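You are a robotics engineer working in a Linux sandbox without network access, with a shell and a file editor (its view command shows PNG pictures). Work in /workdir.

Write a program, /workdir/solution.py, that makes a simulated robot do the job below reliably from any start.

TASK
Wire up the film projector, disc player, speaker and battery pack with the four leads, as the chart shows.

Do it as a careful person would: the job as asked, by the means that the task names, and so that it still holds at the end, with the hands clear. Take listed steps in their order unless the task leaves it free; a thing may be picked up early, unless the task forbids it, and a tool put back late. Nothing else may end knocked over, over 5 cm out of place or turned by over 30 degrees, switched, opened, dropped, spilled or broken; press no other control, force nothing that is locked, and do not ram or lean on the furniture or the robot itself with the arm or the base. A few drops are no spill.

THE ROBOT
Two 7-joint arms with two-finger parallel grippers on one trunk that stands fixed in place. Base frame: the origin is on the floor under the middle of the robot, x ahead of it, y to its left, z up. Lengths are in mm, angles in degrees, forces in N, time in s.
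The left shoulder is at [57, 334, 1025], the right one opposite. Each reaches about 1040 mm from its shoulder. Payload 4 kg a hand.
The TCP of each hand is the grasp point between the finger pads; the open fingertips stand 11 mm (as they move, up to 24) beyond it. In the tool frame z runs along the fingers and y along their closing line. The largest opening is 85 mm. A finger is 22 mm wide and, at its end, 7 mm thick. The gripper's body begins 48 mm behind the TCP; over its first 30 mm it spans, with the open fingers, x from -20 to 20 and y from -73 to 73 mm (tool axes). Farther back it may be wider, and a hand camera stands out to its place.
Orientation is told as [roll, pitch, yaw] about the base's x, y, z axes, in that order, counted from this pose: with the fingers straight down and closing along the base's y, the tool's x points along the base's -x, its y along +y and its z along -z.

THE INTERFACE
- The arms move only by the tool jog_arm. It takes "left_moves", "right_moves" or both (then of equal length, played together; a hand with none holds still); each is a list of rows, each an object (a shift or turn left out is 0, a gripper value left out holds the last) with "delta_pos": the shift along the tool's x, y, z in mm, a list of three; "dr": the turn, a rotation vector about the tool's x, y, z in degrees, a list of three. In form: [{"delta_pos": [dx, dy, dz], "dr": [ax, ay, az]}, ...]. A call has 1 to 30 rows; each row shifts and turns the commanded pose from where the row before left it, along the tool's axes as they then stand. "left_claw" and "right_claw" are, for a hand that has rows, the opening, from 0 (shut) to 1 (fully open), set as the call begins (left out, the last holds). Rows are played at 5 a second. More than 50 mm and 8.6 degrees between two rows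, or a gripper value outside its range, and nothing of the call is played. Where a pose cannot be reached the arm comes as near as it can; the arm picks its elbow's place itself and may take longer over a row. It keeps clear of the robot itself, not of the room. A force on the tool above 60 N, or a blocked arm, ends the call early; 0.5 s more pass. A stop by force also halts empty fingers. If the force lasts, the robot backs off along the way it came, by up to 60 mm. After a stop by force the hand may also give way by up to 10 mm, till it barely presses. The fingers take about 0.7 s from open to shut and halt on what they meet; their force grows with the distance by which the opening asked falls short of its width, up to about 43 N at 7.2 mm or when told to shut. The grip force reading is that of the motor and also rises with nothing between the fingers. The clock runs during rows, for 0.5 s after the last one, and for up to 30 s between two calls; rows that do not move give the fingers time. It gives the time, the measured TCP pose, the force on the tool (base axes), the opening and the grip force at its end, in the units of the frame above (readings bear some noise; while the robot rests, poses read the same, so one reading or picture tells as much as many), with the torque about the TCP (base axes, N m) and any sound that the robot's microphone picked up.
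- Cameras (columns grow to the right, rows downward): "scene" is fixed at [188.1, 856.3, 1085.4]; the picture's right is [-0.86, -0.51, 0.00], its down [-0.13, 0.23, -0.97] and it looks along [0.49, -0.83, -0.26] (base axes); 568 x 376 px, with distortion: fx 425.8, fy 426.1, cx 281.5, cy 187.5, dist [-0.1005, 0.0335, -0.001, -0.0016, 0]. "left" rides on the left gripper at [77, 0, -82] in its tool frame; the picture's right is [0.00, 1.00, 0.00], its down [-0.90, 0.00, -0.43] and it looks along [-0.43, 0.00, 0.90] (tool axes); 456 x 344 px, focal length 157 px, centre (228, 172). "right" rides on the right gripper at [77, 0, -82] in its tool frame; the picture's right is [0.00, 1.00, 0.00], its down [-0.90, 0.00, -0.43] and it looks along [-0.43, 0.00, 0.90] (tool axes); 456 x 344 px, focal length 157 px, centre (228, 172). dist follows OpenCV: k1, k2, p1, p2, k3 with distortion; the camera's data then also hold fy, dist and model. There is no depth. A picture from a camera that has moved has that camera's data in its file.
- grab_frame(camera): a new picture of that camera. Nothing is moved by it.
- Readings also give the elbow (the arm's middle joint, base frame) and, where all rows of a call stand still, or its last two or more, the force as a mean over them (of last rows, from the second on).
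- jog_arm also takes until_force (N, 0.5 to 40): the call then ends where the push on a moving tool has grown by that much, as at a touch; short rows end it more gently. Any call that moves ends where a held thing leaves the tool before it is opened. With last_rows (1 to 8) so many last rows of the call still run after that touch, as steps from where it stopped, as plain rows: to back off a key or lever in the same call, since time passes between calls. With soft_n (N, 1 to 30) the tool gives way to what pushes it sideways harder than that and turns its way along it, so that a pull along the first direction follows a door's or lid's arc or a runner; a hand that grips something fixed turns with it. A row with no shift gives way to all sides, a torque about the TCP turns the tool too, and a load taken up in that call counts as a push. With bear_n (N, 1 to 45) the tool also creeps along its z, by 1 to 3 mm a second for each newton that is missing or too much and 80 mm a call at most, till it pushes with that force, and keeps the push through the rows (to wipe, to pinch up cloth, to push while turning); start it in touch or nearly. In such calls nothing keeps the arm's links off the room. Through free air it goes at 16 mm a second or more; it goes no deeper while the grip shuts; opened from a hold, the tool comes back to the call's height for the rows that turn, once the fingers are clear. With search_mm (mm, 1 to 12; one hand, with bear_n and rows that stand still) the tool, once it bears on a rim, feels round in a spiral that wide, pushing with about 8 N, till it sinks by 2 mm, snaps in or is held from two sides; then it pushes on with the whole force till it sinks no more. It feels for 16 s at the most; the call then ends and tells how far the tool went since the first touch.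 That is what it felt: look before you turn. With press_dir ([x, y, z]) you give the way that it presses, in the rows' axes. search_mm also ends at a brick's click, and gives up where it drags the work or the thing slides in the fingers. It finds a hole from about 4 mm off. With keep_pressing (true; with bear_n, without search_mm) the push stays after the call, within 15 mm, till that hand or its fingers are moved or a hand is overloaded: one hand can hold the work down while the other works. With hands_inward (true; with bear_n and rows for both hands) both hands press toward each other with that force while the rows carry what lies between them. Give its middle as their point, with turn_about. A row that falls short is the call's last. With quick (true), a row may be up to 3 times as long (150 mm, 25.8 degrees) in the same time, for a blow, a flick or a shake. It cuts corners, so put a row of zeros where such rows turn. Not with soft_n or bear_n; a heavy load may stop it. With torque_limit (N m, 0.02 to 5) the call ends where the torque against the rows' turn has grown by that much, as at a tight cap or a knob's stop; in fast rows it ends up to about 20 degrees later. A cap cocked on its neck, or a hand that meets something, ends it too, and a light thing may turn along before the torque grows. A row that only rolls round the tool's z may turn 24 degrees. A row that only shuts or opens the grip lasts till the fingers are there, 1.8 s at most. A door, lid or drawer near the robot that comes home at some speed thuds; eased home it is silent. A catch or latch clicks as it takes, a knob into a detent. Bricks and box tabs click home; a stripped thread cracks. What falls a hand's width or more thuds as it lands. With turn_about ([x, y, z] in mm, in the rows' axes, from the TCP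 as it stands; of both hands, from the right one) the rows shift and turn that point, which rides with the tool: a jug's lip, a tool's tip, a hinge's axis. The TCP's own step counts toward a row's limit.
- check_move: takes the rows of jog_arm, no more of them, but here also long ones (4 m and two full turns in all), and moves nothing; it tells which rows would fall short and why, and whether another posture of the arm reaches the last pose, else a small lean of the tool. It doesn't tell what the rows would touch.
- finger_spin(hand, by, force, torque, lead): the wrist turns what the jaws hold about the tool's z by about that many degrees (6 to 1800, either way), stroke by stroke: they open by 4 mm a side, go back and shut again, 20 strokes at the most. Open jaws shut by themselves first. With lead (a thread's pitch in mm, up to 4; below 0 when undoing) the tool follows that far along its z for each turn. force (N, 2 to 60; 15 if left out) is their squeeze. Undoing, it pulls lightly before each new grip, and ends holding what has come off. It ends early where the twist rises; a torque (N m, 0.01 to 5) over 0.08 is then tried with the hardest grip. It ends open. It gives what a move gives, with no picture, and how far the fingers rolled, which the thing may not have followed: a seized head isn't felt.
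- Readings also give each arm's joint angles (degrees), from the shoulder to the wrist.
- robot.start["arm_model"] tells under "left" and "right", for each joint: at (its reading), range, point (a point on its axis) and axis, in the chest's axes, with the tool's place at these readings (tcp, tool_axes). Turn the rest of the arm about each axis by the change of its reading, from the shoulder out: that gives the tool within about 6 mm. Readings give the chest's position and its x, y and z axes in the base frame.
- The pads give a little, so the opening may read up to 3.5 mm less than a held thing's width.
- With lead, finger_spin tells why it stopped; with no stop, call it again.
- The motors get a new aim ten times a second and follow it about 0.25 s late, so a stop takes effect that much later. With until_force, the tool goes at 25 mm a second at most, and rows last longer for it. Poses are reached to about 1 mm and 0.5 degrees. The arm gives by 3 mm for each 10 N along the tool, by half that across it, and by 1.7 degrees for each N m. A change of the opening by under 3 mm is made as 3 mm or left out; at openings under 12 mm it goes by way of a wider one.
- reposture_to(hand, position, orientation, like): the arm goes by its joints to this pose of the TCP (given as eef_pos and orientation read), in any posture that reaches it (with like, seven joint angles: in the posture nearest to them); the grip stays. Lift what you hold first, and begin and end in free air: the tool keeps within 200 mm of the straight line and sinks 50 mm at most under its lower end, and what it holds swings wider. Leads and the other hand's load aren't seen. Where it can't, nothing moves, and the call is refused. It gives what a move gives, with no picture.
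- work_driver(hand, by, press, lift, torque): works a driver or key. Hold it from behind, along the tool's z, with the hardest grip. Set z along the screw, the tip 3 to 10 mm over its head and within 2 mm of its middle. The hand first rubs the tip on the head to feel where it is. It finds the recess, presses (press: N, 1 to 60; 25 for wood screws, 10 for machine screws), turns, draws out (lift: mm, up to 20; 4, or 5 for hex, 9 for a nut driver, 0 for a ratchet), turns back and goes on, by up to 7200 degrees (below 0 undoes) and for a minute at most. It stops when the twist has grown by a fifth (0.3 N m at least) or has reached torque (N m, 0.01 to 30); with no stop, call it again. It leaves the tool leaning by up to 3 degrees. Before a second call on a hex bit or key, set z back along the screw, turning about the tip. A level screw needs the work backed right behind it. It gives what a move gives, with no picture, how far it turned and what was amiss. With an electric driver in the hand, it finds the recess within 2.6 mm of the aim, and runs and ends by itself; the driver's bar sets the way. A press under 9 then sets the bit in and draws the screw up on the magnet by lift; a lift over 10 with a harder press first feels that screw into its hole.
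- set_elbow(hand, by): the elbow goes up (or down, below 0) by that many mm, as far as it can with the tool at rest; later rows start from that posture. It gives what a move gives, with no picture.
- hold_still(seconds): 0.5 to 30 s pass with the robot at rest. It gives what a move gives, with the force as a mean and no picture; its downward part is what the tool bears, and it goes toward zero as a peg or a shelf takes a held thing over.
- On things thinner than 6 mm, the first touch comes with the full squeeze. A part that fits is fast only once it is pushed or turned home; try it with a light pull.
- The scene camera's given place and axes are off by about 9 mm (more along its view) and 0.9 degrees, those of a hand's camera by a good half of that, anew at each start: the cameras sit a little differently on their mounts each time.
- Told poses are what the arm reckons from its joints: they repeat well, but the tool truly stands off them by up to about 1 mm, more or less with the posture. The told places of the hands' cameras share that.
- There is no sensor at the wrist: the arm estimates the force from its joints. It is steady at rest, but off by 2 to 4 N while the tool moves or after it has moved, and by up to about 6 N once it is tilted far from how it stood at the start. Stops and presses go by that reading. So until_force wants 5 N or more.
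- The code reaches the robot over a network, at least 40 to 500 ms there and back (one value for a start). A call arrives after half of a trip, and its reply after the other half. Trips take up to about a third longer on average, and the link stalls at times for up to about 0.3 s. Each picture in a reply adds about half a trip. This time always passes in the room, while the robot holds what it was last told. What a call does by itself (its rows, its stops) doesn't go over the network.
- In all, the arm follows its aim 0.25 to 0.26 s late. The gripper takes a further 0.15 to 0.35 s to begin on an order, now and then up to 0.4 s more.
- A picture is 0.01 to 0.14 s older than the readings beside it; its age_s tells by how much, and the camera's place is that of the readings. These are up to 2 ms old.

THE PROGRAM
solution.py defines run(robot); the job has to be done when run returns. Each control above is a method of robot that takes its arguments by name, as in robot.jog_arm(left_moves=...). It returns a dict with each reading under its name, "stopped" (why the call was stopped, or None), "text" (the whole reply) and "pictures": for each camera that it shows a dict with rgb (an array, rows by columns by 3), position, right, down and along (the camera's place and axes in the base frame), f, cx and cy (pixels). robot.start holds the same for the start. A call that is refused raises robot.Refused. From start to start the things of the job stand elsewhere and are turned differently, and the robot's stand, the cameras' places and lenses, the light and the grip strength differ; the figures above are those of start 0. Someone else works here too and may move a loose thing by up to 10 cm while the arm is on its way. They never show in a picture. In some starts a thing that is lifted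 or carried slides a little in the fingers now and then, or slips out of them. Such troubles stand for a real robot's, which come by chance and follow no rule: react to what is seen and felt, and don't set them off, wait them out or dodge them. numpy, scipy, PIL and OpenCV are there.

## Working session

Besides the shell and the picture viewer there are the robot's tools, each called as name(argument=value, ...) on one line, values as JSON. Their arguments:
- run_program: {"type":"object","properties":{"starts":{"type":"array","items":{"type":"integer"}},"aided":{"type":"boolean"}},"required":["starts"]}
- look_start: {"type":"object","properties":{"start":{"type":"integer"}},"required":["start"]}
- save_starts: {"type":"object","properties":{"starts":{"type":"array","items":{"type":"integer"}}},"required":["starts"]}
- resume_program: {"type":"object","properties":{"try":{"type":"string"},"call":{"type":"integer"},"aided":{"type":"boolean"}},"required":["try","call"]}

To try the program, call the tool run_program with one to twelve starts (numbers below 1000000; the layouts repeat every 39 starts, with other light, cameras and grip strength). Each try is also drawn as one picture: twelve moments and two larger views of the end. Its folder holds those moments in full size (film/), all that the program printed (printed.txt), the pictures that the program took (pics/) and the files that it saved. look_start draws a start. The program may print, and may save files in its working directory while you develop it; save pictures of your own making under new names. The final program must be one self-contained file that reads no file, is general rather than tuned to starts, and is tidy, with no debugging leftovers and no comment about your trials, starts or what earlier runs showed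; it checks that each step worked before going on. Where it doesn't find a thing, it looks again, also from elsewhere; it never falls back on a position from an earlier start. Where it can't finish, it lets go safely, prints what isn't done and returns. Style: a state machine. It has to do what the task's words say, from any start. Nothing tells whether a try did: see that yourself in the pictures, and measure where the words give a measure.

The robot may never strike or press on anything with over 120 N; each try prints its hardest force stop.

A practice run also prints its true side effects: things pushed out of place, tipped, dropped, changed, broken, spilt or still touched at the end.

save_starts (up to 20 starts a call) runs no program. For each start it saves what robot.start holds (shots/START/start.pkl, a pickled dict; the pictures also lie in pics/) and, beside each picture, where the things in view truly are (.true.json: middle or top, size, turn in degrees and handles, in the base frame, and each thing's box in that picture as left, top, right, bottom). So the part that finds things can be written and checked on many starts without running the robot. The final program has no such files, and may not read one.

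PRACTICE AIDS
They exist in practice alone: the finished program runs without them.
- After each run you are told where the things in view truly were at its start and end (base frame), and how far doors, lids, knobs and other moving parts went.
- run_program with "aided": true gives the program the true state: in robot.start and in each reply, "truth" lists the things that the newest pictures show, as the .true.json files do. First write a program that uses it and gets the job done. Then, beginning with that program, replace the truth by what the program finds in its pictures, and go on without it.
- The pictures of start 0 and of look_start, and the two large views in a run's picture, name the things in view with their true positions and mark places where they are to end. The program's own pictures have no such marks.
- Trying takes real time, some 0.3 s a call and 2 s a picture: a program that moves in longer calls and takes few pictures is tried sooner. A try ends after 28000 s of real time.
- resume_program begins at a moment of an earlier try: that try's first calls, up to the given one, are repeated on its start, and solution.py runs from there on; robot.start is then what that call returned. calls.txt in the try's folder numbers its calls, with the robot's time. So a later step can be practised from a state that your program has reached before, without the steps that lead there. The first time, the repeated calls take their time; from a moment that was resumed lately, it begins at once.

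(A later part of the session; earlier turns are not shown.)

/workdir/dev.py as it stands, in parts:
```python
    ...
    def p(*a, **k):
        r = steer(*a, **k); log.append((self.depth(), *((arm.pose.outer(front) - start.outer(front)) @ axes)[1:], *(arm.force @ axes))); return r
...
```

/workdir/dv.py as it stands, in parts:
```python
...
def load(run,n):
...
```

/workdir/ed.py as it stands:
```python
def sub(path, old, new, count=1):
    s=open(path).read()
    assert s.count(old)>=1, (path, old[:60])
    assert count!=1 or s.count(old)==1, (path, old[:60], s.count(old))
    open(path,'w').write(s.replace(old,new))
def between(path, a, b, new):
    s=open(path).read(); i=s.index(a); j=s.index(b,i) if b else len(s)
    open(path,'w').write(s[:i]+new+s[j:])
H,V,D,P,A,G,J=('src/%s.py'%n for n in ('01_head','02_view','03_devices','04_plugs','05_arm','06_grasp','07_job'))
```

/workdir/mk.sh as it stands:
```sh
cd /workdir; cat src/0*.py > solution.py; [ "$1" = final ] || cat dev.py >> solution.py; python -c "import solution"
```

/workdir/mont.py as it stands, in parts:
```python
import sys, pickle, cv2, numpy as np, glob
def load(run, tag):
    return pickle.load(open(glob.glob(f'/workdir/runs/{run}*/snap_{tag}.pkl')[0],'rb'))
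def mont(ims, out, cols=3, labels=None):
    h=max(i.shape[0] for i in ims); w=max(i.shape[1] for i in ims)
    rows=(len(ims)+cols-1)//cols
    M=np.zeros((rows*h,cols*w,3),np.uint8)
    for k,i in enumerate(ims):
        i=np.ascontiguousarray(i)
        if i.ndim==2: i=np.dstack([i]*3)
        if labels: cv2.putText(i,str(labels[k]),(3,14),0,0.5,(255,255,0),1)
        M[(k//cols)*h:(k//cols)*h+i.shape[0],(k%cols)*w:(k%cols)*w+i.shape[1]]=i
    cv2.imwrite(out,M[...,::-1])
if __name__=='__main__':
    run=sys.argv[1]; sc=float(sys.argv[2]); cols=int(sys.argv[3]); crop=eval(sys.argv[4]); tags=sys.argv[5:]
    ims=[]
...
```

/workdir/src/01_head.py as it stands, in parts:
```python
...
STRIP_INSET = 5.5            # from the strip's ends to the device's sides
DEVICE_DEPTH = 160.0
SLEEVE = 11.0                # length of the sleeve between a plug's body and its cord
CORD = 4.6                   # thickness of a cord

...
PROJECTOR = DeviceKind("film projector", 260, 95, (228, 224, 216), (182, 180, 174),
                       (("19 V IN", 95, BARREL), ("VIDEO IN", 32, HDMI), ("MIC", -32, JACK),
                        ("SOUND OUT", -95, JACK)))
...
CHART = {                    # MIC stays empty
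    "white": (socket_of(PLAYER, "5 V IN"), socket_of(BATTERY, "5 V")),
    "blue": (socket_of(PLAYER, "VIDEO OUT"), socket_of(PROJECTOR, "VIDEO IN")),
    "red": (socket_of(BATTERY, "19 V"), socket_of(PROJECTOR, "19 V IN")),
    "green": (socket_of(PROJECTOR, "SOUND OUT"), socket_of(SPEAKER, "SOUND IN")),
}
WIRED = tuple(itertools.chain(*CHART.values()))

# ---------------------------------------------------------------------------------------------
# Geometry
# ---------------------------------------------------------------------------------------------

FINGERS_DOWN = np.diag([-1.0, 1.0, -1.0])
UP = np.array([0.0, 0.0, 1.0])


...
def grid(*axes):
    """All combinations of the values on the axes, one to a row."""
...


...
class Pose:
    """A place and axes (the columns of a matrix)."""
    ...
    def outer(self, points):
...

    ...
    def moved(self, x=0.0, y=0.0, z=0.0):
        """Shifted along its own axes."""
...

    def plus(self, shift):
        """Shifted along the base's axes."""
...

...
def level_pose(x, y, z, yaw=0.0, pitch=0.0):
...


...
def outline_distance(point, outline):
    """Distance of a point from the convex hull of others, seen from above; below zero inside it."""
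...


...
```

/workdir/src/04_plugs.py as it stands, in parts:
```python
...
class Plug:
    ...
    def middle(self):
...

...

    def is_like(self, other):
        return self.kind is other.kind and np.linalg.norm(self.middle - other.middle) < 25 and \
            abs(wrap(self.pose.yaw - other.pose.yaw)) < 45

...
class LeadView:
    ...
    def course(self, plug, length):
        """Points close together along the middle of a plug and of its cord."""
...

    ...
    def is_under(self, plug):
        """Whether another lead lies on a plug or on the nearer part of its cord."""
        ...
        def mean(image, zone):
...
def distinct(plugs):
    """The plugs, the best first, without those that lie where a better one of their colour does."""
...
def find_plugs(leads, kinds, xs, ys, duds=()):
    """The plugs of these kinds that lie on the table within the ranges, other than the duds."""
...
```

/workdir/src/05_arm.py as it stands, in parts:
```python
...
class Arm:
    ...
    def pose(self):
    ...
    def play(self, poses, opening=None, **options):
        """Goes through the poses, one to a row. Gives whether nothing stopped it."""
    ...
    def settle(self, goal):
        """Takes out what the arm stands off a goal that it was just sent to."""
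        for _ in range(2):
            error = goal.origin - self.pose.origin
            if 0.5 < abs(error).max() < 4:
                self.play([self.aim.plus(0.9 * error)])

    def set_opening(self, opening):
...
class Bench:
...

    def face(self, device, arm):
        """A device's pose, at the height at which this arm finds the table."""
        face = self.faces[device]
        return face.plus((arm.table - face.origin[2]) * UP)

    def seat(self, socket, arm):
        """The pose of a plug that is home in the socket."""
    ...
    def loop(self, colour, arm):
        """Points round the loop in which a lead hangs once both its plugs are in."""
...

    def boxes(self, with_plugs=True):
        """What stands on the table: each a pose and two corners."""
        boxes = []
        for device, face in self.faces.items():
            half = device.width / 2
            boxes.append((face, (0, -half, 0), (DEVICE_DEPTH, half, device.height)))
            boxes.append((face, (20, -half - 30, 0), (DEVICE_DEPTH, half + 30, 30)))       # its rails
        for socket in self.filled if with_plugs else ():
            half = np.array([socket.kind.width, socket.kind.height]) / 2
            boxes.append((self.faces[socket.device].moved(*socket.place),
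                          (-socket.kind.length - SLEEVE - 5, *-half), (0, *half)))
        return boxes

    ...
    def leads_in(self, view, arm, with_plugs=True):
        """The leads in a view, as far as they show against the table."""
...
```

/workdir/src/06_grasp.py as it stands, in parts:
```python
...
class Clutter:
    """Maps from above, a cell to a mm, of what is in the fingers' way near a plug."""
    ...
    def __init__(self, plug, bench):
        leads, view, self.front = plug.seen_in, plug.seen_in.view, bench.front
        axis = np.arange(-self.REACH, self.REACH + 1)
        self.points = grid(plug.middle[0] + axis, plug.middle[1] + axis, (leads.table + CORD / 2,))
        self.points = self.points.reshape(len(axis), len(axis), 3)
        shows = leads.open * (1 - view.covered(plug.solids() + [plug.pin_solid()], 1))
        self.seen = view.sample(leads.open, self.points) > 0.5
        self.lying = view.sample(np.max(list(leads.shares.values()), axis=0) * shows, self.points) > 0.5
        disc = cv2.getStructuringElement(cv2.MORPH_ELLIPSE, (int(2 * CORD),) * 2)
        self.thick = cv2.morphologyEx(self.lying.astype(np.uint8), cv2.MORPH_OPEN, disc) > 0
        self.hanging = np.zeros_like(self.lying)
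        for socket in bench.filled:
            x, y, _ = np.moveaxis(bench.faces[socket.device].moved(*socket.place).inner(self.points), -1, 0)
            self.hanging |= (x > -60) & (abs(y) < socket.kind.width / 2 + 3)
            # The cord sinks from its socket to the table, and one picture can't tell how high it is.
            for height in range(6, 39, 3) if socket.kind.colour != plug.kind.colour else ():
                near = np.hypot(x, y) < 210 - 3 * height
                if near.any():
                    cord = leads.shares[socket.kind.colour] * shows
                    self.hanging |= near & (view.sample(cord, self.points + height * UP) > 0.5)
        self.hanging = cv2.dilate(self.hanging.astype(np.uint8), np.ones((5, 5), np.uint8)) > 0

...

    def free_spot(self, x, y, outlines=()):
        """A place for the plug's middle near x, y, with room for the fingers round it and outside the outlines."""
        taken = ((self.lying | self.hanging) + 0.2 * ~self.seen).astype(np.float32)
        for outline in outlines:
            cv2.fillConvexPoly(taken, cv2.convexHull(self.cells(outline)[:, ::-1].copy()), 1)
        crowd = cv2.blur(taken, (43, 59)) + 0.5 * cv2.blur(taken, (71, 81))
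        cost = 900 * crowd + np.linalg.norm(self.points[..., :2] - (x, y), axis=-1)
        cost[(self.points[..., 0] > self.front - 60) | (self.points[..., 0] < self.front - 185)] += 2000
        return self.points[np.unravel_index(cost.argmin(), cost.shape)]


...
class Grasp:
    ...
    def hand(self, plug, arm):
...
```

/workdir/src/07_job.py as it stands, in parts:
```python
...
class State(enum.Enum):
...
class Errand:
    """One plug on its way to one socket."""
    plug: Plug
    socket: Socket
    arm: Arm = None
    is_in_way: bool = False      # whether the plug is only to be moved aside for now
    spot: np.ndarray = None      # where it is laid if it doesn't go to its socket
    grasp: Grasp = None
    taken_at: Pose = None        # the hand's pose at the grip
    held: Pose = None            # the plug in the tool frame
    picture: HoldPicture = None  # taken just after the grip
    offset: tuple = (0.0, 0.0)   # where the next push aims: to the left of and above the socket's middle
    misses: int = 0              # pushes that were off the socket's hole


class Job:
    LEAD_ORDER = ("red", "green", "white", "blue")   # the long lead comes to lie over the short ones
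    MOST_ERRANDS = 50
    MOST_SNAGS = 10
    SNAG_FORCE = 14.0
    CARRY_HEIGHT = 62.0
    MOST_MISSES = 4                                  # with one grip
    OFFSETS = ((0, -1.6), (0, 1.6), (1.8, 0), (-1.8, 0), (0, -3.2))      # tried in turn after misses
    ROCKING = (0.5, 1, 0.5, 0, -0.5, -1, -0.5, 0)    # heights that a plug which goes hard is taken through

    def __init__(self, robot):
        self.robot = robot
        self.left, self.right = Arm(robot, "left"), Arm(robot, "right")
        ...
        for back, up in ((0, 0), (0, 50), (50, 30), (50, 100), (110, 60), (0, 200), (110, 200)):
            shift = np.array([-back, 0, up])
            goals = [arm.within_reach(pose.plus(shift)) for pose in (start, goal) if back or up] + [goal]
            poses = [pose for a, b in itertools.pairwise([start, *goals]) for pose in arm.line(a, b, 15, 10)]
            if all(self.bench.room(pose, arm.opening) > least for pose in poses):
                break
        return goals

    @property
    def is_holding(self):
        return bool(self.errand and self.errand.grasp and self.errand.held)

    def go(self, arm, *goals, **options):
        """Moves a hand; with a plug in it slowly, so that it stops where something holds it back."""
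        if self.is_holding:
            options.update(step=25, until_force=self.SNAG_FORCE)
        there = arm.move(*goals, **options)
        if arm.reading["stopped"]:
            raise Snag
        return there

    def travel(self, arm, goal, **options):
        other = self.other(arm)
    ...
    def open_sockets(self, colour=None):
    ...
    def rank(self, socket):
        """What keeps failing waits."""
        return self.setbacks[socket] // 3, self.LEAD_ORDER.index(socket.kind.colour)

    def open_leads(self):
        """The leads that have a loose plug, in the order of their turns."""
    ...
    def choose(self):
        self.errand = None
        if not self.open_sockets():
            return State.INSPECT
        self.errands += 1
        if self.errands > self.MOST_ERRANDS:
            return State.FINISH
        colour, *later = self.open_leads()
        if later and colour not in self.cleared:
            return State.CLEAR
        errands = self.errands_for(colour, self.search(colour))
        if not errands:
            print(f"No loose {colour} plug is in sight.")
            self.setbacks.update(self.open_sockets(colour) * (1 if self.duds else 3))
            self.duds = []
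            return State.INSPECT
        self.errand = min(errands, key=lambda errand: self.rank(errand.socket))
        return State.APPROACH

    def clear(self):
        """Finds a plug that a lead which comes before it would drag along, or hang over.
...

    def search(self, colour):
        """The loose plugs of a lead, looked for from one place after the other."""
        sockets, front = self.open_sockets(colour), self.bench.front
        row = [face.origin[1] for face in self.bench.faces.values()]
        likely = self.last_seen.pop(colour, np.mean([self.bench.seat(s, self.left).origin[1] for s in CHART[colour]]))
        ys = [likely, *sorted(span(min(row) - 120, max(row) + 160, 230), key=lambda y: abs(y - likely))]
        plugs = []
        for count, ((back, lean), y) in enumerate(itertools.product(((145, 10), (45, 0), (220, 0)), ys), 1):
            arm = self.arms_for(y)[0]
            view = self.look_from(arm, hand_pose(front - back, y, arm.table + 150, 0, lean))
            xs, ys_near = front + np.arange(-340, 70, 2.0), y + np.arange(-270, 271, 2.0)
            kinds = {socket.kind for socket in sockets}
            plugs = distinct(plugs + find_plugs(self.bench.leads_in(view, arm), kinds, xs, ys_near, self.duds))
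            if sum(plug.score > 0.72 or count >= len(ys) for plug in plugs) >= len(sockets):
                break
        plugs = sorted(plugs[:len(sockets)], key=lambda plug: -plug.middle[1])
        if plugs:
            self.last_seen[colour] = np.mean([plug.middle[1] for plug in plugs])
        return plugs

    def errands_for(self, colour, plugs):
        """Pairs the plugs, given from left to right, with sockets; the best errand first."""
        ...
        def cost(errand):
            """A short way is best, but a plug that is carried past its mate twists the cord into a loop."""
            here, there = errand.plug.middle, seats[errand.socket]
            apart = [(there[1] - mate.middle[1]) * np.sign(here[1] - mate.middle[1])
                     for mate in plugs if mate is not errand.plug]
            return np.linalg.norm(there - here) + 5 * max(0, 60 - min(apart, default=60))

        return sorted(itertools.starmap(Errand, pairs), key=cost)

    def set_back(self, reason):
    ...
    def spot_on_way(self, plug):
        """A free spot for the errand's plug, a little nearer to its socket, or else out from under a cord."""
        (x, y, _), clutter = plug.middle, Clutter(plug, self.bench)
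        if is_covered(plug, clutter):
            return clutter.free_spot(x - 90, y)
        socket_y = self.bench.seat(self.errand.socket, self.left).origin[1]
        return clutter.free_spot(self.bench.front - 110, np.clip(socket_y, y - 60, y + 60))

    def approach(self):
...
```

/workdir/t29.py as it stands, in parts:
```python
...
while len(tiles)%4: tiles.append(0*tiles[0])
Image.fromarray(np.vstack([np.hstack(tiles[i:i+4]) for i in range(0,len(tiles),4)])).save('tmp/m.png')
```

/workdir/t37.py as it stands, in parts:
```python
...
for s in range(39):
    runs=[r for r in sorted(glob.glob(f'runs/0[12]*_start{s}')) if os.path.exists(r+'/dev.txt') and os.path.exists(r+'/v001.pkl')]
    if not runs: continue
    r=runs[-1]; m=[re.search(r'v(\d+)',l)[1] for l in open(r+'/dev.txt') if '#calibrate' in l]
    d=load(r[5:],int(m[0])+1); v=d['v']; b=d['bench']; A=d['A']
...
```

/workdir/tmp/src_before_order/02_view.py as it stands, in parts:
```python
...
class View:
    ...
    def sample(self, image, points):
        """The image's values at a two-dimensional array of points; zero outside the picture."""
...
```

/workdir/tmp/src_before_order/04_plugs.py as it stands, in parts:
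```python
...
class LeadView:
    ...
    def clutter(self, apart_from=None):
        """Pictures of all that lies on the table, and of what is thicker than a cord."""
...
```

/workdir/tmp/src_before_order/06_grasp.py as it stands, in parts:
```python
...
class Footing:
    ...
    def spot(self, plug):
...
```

```bash
cd /workdir && rm -rf tmp/src_before_edge && cp -r src tmp/src_before_edge && python - <<'E'
from ed import *
sub(A,'''        """Takes out what the arm stands off a goal that it was just sent to."""
        for _ in range(2):
            error = goal.origin - self.pose.origin
            if 0.5 < abs(error).max() < 4:
                self.play([self.aim.plus(0.9 * error)])
''','''        """Takes out what the arm stands off a goal that it was just sent to, and counts on from where it is."""
        for _ in range(2):
            error = goal.origin - self.pose.origin
            if 0.5 < abs(error).max() < 6:
                self.play([self.aim.plus(0.9 * error)])
        self.aim = Pose(self.pose.origin, self.aim.axes)
''')
sub(H,'''DEVICE_DEPTH = 160.0
''','''DEVICE_DEPTH = 160.0
FREE_DEPTH = 250.0           # of the table, between its near edge and the row of the devices
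''')
sub(H,'''WIRED = tuple(itertools.chain(*CHART.values()))
''','''WIRED = tuple(itertools.chain(*CHART.values()))
LONG_LEAD = "blue"           # comes to lie over the short ones; it is made fast at one end early, and at the other last
STAGES = (CHART["red"], CHART["green"], CHART[LONG_LEAD][1:], CHART["white"], CHART[LONG_LEAD][:1])


def other_end(socket):
    """The socket that the same lead goes to."""
    return next(other for other in CHART[socket.kind.colour] if other is not socket)
''')
sub(A,'''    def face(self, device, arm):
''','''    @property
    def edge(self):
        """The x of the table's near edge."""
        return sorted(face.origin[0] for face in self.faces.values())[-2] - FREE_DEPTH

    def face(self, device, arm):
''')
sub(A,'''    def boxes(self, with_plugs=True):
''','''    def misplacement(self, errand, points):
        """By how much the errand's plug, laid at these points, would endanger its lead.

        A lead whose loop hangs far over the table's edge slides off, and a taut one pulls its other end out.
        """
        x, least, far = points[..., 0], self.edge + 65, other_end(errand.socket)
        taut = 0.0
        if far in self.filled:
            here, there = (self.faces[socket.device].outer((-45, socket.offset, 0)) for socket in (errand.socket, far))
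            taut = np.linalg.norm(points - there, axis=-1) - np.linalg.norm(here - there) - 70
        else:
            mate = errand.mate or errand.plug
            least = max(least, min(errand.plug.middle[0], 2 * (self.edge + 105) - mate.middle[0]))
        return np.maximum(least - x, 0) + np.maximum(x - self.front + 60, 0) + np.maximum(taut, 0)

    def boxes(self, with_plugs=True):
''')
sub(G,'''        leads, view, self.front = plug.seen_in, plug.seen_in.view, bench.front
''','''        leads, view, self.bench = plug.seen_in, plug.seen_in.view, bench
''')
sub(G,'''    def free_spot(self, x, y, outlines=()):
        """A place for the plug's middle near x, y, with room for the fingers round it and outside the outlines."""
''','''    def free_spot(self, errand, x, y, outlines=()):
        """A safe place for the plug's middle near x, y, with room for the fingers round it and outside the outlines."""
''')
sub(G,'''        cost[(self.points[..., 0] > self.front - 60) | (self.points[..., 0] < self.front - 185)] += 2000
''','''        cost += 100 * self.bench.misplacement(errand, self.points)
''')
sub(J,'''    socket: Socket
    arm: Arm = None
''','''    socket: Socket
    arm: Arm = None
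    mate: Plug = None            # the lead's other plug, if that is loose too
''')
sub(J,'''    LEAD_ORDER = ("red", "green", "white", "blue")   # the long lead comes to lie over the short ones
    MOST_ERRANDS = 50
''','''    MOST_ERRANDS = 50
    MOST_SETBACKS = 15                               # for one socket
''')
sub(J,'''        return self.setbacks[socket] // 3, self.LEAD_ORDER.index(socket.kind.colour)
''','''        return self.setbacks[socket] // 3, next(k for k, stage in enumerate(STAGES) if socket in stage)
''')
sub(J,'''        if self.errands > self.MOST_ERRANDS:
''','''        if self.errands > self.MOST_ERRANDS or min(map(self.setbacks.__getitem__, self.open_sockets())) > self.MOST_SETBACKS:
'''.replace("min(map(self.setbacks.__getitem__, self.open_sockets())) > self.MOST_SETBACKS","all(self.setbacks[s] >= self.MOST_SETBACKS for s in self.open_sockets())"))
E
sed -n 272,300p src/07_job.py
```

```text
            self.setbacks.update(self.open_sockets(colour) * (1 if self.duds else 3))
            self.duds = []
            return State.INSPECT
        self.errand = min(errands, key=lambda errand: self.rank(errand.socket))
        return State.APPROACH

    def clear(self):
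        """Finds a plug that a lead which comes before it would drag along, or hang over.

        One that lies under such a lead stays, for lifting it would twist the two together.
        """
        courses, loops = [], []
        for colour in self.open_leads():
            errands = self.errands_for(colour, self.search(colour))
            for errand in errands:
                plug = errand.plug
                on_lead = any(outline_distance(plug.middle, course) < plug.kind.width / 2 + 3
                              or outline_distance(plug.sleeve, course) < CORD for course in courses)
                in_loop = any(outline_distance(point, loop) < 22 for loop in loops for point in (plug.middle, plug.pose.origin))
                if (on_lead or in_loop) and self.clearings[errand.socket] < 2 and not plug.seen_in.is_under(plug):
                    mate = next((other for other in errands if other is not errand), None)
                    return self.move_aside(errand, mate if on_lead else None, courses + loops)
            if errands:
                courses.append(np.vstack([errand.plug.seen_in.course(errand.plug, 160) for errand in errands]))
                loops.append(self.bench.loop(colour, self.left))
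        self.cleared.add(self.open_leads()[0])
        return State.CHOOSE

    def move_aside(self, errand, mate, outlines):
```

```bash
cd /workdir && python - <<'E'
from ed import *
between(J,'''        courses, loops = [], []
''','''    def search(self, colour):''','''        colours = self.open_leads()
        errands = {colour: self.errands_for(colour, self.search(colour)) for colour in colours}
        courses = {colour: np.vstack([errand.plug.seen_in.course(errand.plug, 160) for errand in errands[colour]])
                   for colour in colours if errands[colour]}
        for turn, colour in enumerate(colours):
            earlier = [other for other in colours[:turn] if other in courses and other != LONG_LEAD]
            loops = [self.bench.loop(other, self.left) for other in earlier]
            for errand in errands[colour]:
                plug = errand.plug
                on_lead = any(plug.overlaps(courses[other]) for other in earlier)
                in_loop = any(outline_distance(point, loop) < 22 for loop in loops for point in (plug.middle, plug.pose.origin))
                if (on_lead or in_loop) and self.clearings[errand.socket] < 2 and not plug.seen_in.is_under(plug):
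                    mate = next((other for other in errands[colour] if other is not errand and on_lead), None)
                    return self.move_aside(errand, mate, loops + [courses[other] for other in courses if other != colour])
        self.cleared.add(colours[0])
        return State.CHOOSE

    def move_aside(self, errand, mate, outlines):
        """Plans to move a plug out of the outlines; given its mate, towards that, which may have to make room first."""
        side = np.sign(mate.plug.middle[1] - errand.plug.middle[1]) if mate else 0.0
        for self.errand in (errand, mate):
            x, y, _ = self.errand.plug.middle
            self.errand.spot = Clutter(self.errand.plug, self.bench).free_spot(self.errand, x, y + 75 * side, outlines)
            if not mate or self.clearings[mate.socket] or side * (mate.plug.middle[1] - errand.spot[1]) > 90:
                break
        self.errand.is_in_way = True
        self.clearings[self.errand.socket] += 1
        return State.APPROACH

''')
sub(J,'''        for self.errand in (errand, mate):
            x, y, _ = self.errand.plug.middle
            self.errand.spot = Clutter(self.errand.plug, self.bench).free_spot(self.errand, x, y + 75 * side, outlines)
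            if not mate or self.clearings[mate.socket] or side * (mate.plug.middle[1] - errand.spot[1]) > 90:
                break
        self.errand.is_in_way = True
        self.clearings[self.errand.socket] += 1
        return State.APPROACH
''','''        for moved in (errand, mate):
            x, y, _ = moved.plug.middle
            moved.spot = Clutter(moved.plug, self.bench).free_spot(moved, x, y + 75 * side, outlines)
            if not mate or self.clearings[mate.socket] or side * (mate.plug.middle[1] - errand.spot[1]) > 90:
                break
        moved.is_in_way, self.errand = True, moved
        self.clearings[moved.socket] += 1
        return State.APPROACH
''')
sub(J,'''            here, there = errand.plug.middle, seats[errand.socket]
            apart = [(there[1] - mate.middle[1]) * np.sign(here[1] - mate.middle[1])
                     for mate in plugs if mate is not errand.plug]
            return np.linalg.norm(there - here) + 5 * max(0, 60 - min(apart, default=60))

        return sorted(itertools.starmap(Errand, pairs), key=cost)
''','''            seat = seats[errand.socket]
            return np.linalg.norm(seat - errand.plug.middle) + 5 * max(0, 60 - errand.apart(seat))

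        return sorted((Errand(plug, socket, mate=next((other for other in plugs if other is not plug), None))
                       for plug, socket in pairs), key=cost)
''')
sub(J,'''    misses: int = 0              # pushes that were off the socket's hole
''','''    misses: int = 0              # pushes that were off the socket's hole

    def apart(self, points):
        """How far to the side of its mate the plug would be at these points; below zero once it has passed it."""
        if not self.mate:
            return np.inf
        return (points[..., 1] - self.mate.middle[1]) * np.sign(self.plug.middle[1] - self.mate.middle[1])
''')
sub(A,'''        A lead whose loop hangs far over the table's edge slides off, and a taut one pulls its other end out.
        """
        x, least, far = points[..., 0], self.edge + 65, other_end(errand.socket)
        taut = 0.0
        if far in self.filled:
            here, there = (self.faces[socket.device].outer((-45, socket.offset, 0)) for socket in (errand.socket, far))
            taut = np.linalg.norm(points - there, axis=-1) - np.linalg.norm(here - there) - 70
        else:
            mate = errand.mate or errand.plug
            least = max(least, min(errand.plug.middle[0], 2 * (self.edge + 105) - mate.middle[0]))
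        return np.maximum(least - x, 0) + np.maximum(x - self.front + 60, 0) + np.maximum(taut, 0)
''','''        A loose lead whose loop hangs far over the table's edge slides off, and one whose ends cross gets twisted.
        One that is fast at its other end must not be drawn taut.
        """
        x, ends = points[..., 0], (errand.socket, other_end(errand.socket))
        excesses = [self.edge + 65 - x, x - self.front + 60, 40 - errand.apart(points)]
        if ends[1] in self.filled:
            here, there = (self.faces[socket.device].outer((-45, socket.offset, 0)) for socket in ends)
            excesses.append(np.linalg.norm(points - there, axis=-1) - np.linalg.norm(here - there) - 70)
        else:
            mate = errand.mate or errand.plug
            excesses.append(min(errand.plug.middle[0], 2 * (self.edge + 105) - mate.middle[0]) - x)
        return sum(np.maximum(excess, 0) for excess in excesses)
''')
sub(P,'''    def is_like(self, other):
''','''    def overlaps(self, outline):
        """Whether its body or its sleeve lies within the convex hull of these points."""
        return outline_distance(self.middle, outline) < self.kind.width / 2 + 3 or outline_distance(self.sleeve, outline) < CORD

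    def is_like(self, other):
''')
sub(J,'''            return clutter.free_spot(x - 90, y)
''','''            return clutter.free_spot(self.errand, x - 90, y)
''')
sub(J,'''        return clutter.free_spot(self.bench.front - 110, np.clip(socket_y, y - 60, y + 60))
''','''        return clutter.free_spot(self.errand, self.bench.front - 110, np.clip(socket_y, y - 60, y + 60))
''')
E
cat > t39.py <<'E'
# offline: first parking decisions with the real Job.clear, searches taken from the first saved search views
from dv import *
import re,os,sys
from PIL import Image
tiles=[]
for s in map(int,sys.argv[1:]):
    runs=[r for r in sorted(glob.glob(f'runs/0[12]*_start{s}')) if os.path.exists(r+'/dev.txt') and os.path.exists(r+'/v001.pkl')]
    r=runs[-1]; m=[re.search(r'v(\d+)',l)[1] for l in open(r+'/dev.txt') if '#calibrate' in l]
    ds=[]; n=int(m[0])+1
    while True:
        d=load(r[5:],n); n+=1
        if d['state'] not in('clear','choose'): break
        ds.append(d)
    b=ds[0]['bench']; A=ds[0]['A']; f=b.faces[PROJECTOR].origin
    j=Job.__new__(Job); j.bench=b; j.left=A; j.setbacks=collections.Counter(); j.clearings=collections.Counter(); j.cleared=set()
    found={}
    def search(c):
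        if c not in found:
            ks={q.kind for q in CHART[c]}; P=[]
            y=np.mean([b.seat(q,A).origin[1] for q in CHART[c]])
            for d in sorted(ds,key=lambda d:abs(d['v'].hand.origin[1]-y)):
                P=distinct(P+find_plugs(b.leads_in(d['v'],d['A']),ks,b.front+np.arange(-340,70,2.),d['v'].hand.origin[1]+np.arange(-270,271,2.)))
                if len(P)>=2: break
            found[c]=sorted(P[:2],key=lambda p:-p.middle[1])
        return found[c]
    j.search=search
    pts=grid(f[0]+20-2*np.arange(165),f[1]+560-2*np.arange(470),(742,)).reshape(165,470,3)
    im=np.zeros((165,470,3),np.uint8); best=np.full((165,470),1e9)
    for d in ds:
        v=d['v']; c=v.sample(v.rgb,pts); dist=abs(pts[...,1]-v.hand.origin[1])+1e4*(v.sample(v.clear,pts)<.5); k=dist<best; im[k]=np.clip(c,0,255)[k]; best=np.minimum(best,dist)
    px=lambda p:np.stack([(f[1]+560-p[...,1])/2,(f[0]+20-p[...,0])/2],-1).round().astype(np.int32)
    for c in ('red','green','white'): cv2.polylines(im,[cv2.convexHull(px(b.loop(c,A)))],True,(255,255,255),1)
    for k in range(6):
        if j.clear() is not State.APPROACH: break
        e=j.errand; cv2.arrowedLine(im,tuple(map(int,px(e.plug.middle))),tuple(map(int,px(e.spot))),(0,255,255),1); cv2.putText(im,str(k+1),tuple(map(int,px(e.spot))),0,0.4,(255,255,0),1)
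        P=found[e.plug.kind.colour]; P[[p is e.plug for p in P].index(True)]=replace(e.plug,pose=level_pose(*e.spot[:2],746).moved(13))
    cv2.putText(im,str(s),(5,20),0,0.7,(255,255,0),2); tiles.append(im)
while len(tiles)%3: tiles.append(0*tiles[0])
Image.fromarray(np.vstack([np.hstack(tiles[i:i+3]) for i in range(0,len(tiles),3)])).save('tmp/m.png')
E
sh mk.sh; time python t39.py 15 33 20 16 29 12 31 2 4 18 35 22 26 13 36
```

```text
real	0m46.560s
user	0m46.505s
sys	0m0.152s
```

View /workdir/tmp/m.png

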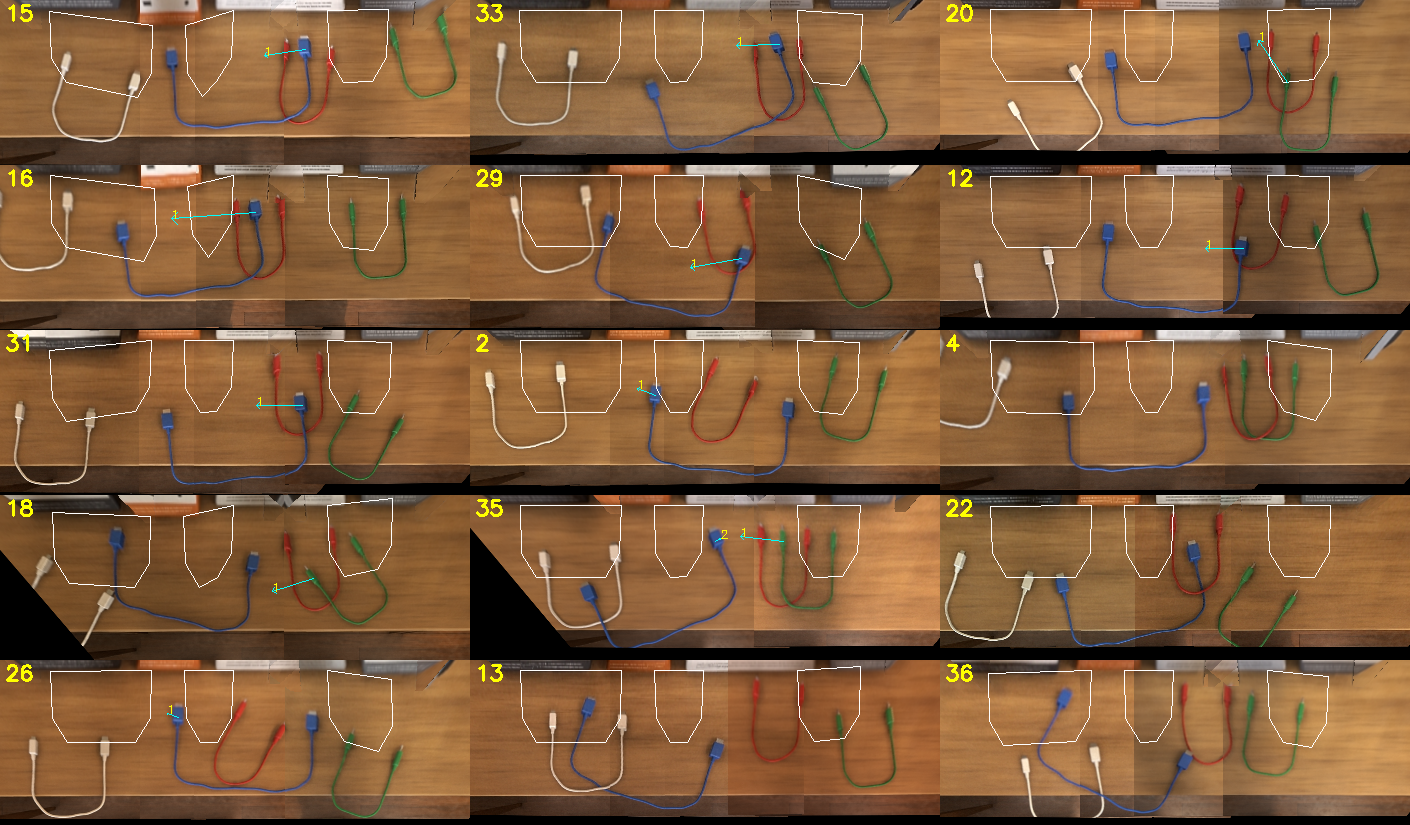

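```bash
cd /workdir && python - <<'E'
from ed import *
between(J,'''        side = np.sign(mate.plug.middle[1]''','''        return State.APPROACH

    def search(''','''        apart = mate.plug.middle[1] - errand.plug.middle[1] if mate else 0.0
        if mate and abs(apart) < 150 and not self.clearings[mate.socket]:
            errand = mate
        x, y, _ = errand.plug.middle
        errand.spot = Clutter(errand.plug, self.bench).free_spot(errand, x, y + 75 * np.sign(apart), outlines)
        errand.is_in_way, self.errand = True, errand
        self.clearings[errand.socket] += 1
''')
E
sh mk.sh; python t39.py 20 18 35 4 0 1 3 5 6 8 9 10 11 14 17 19 21 24 25 27 30 32
```

```text
(no output)
```

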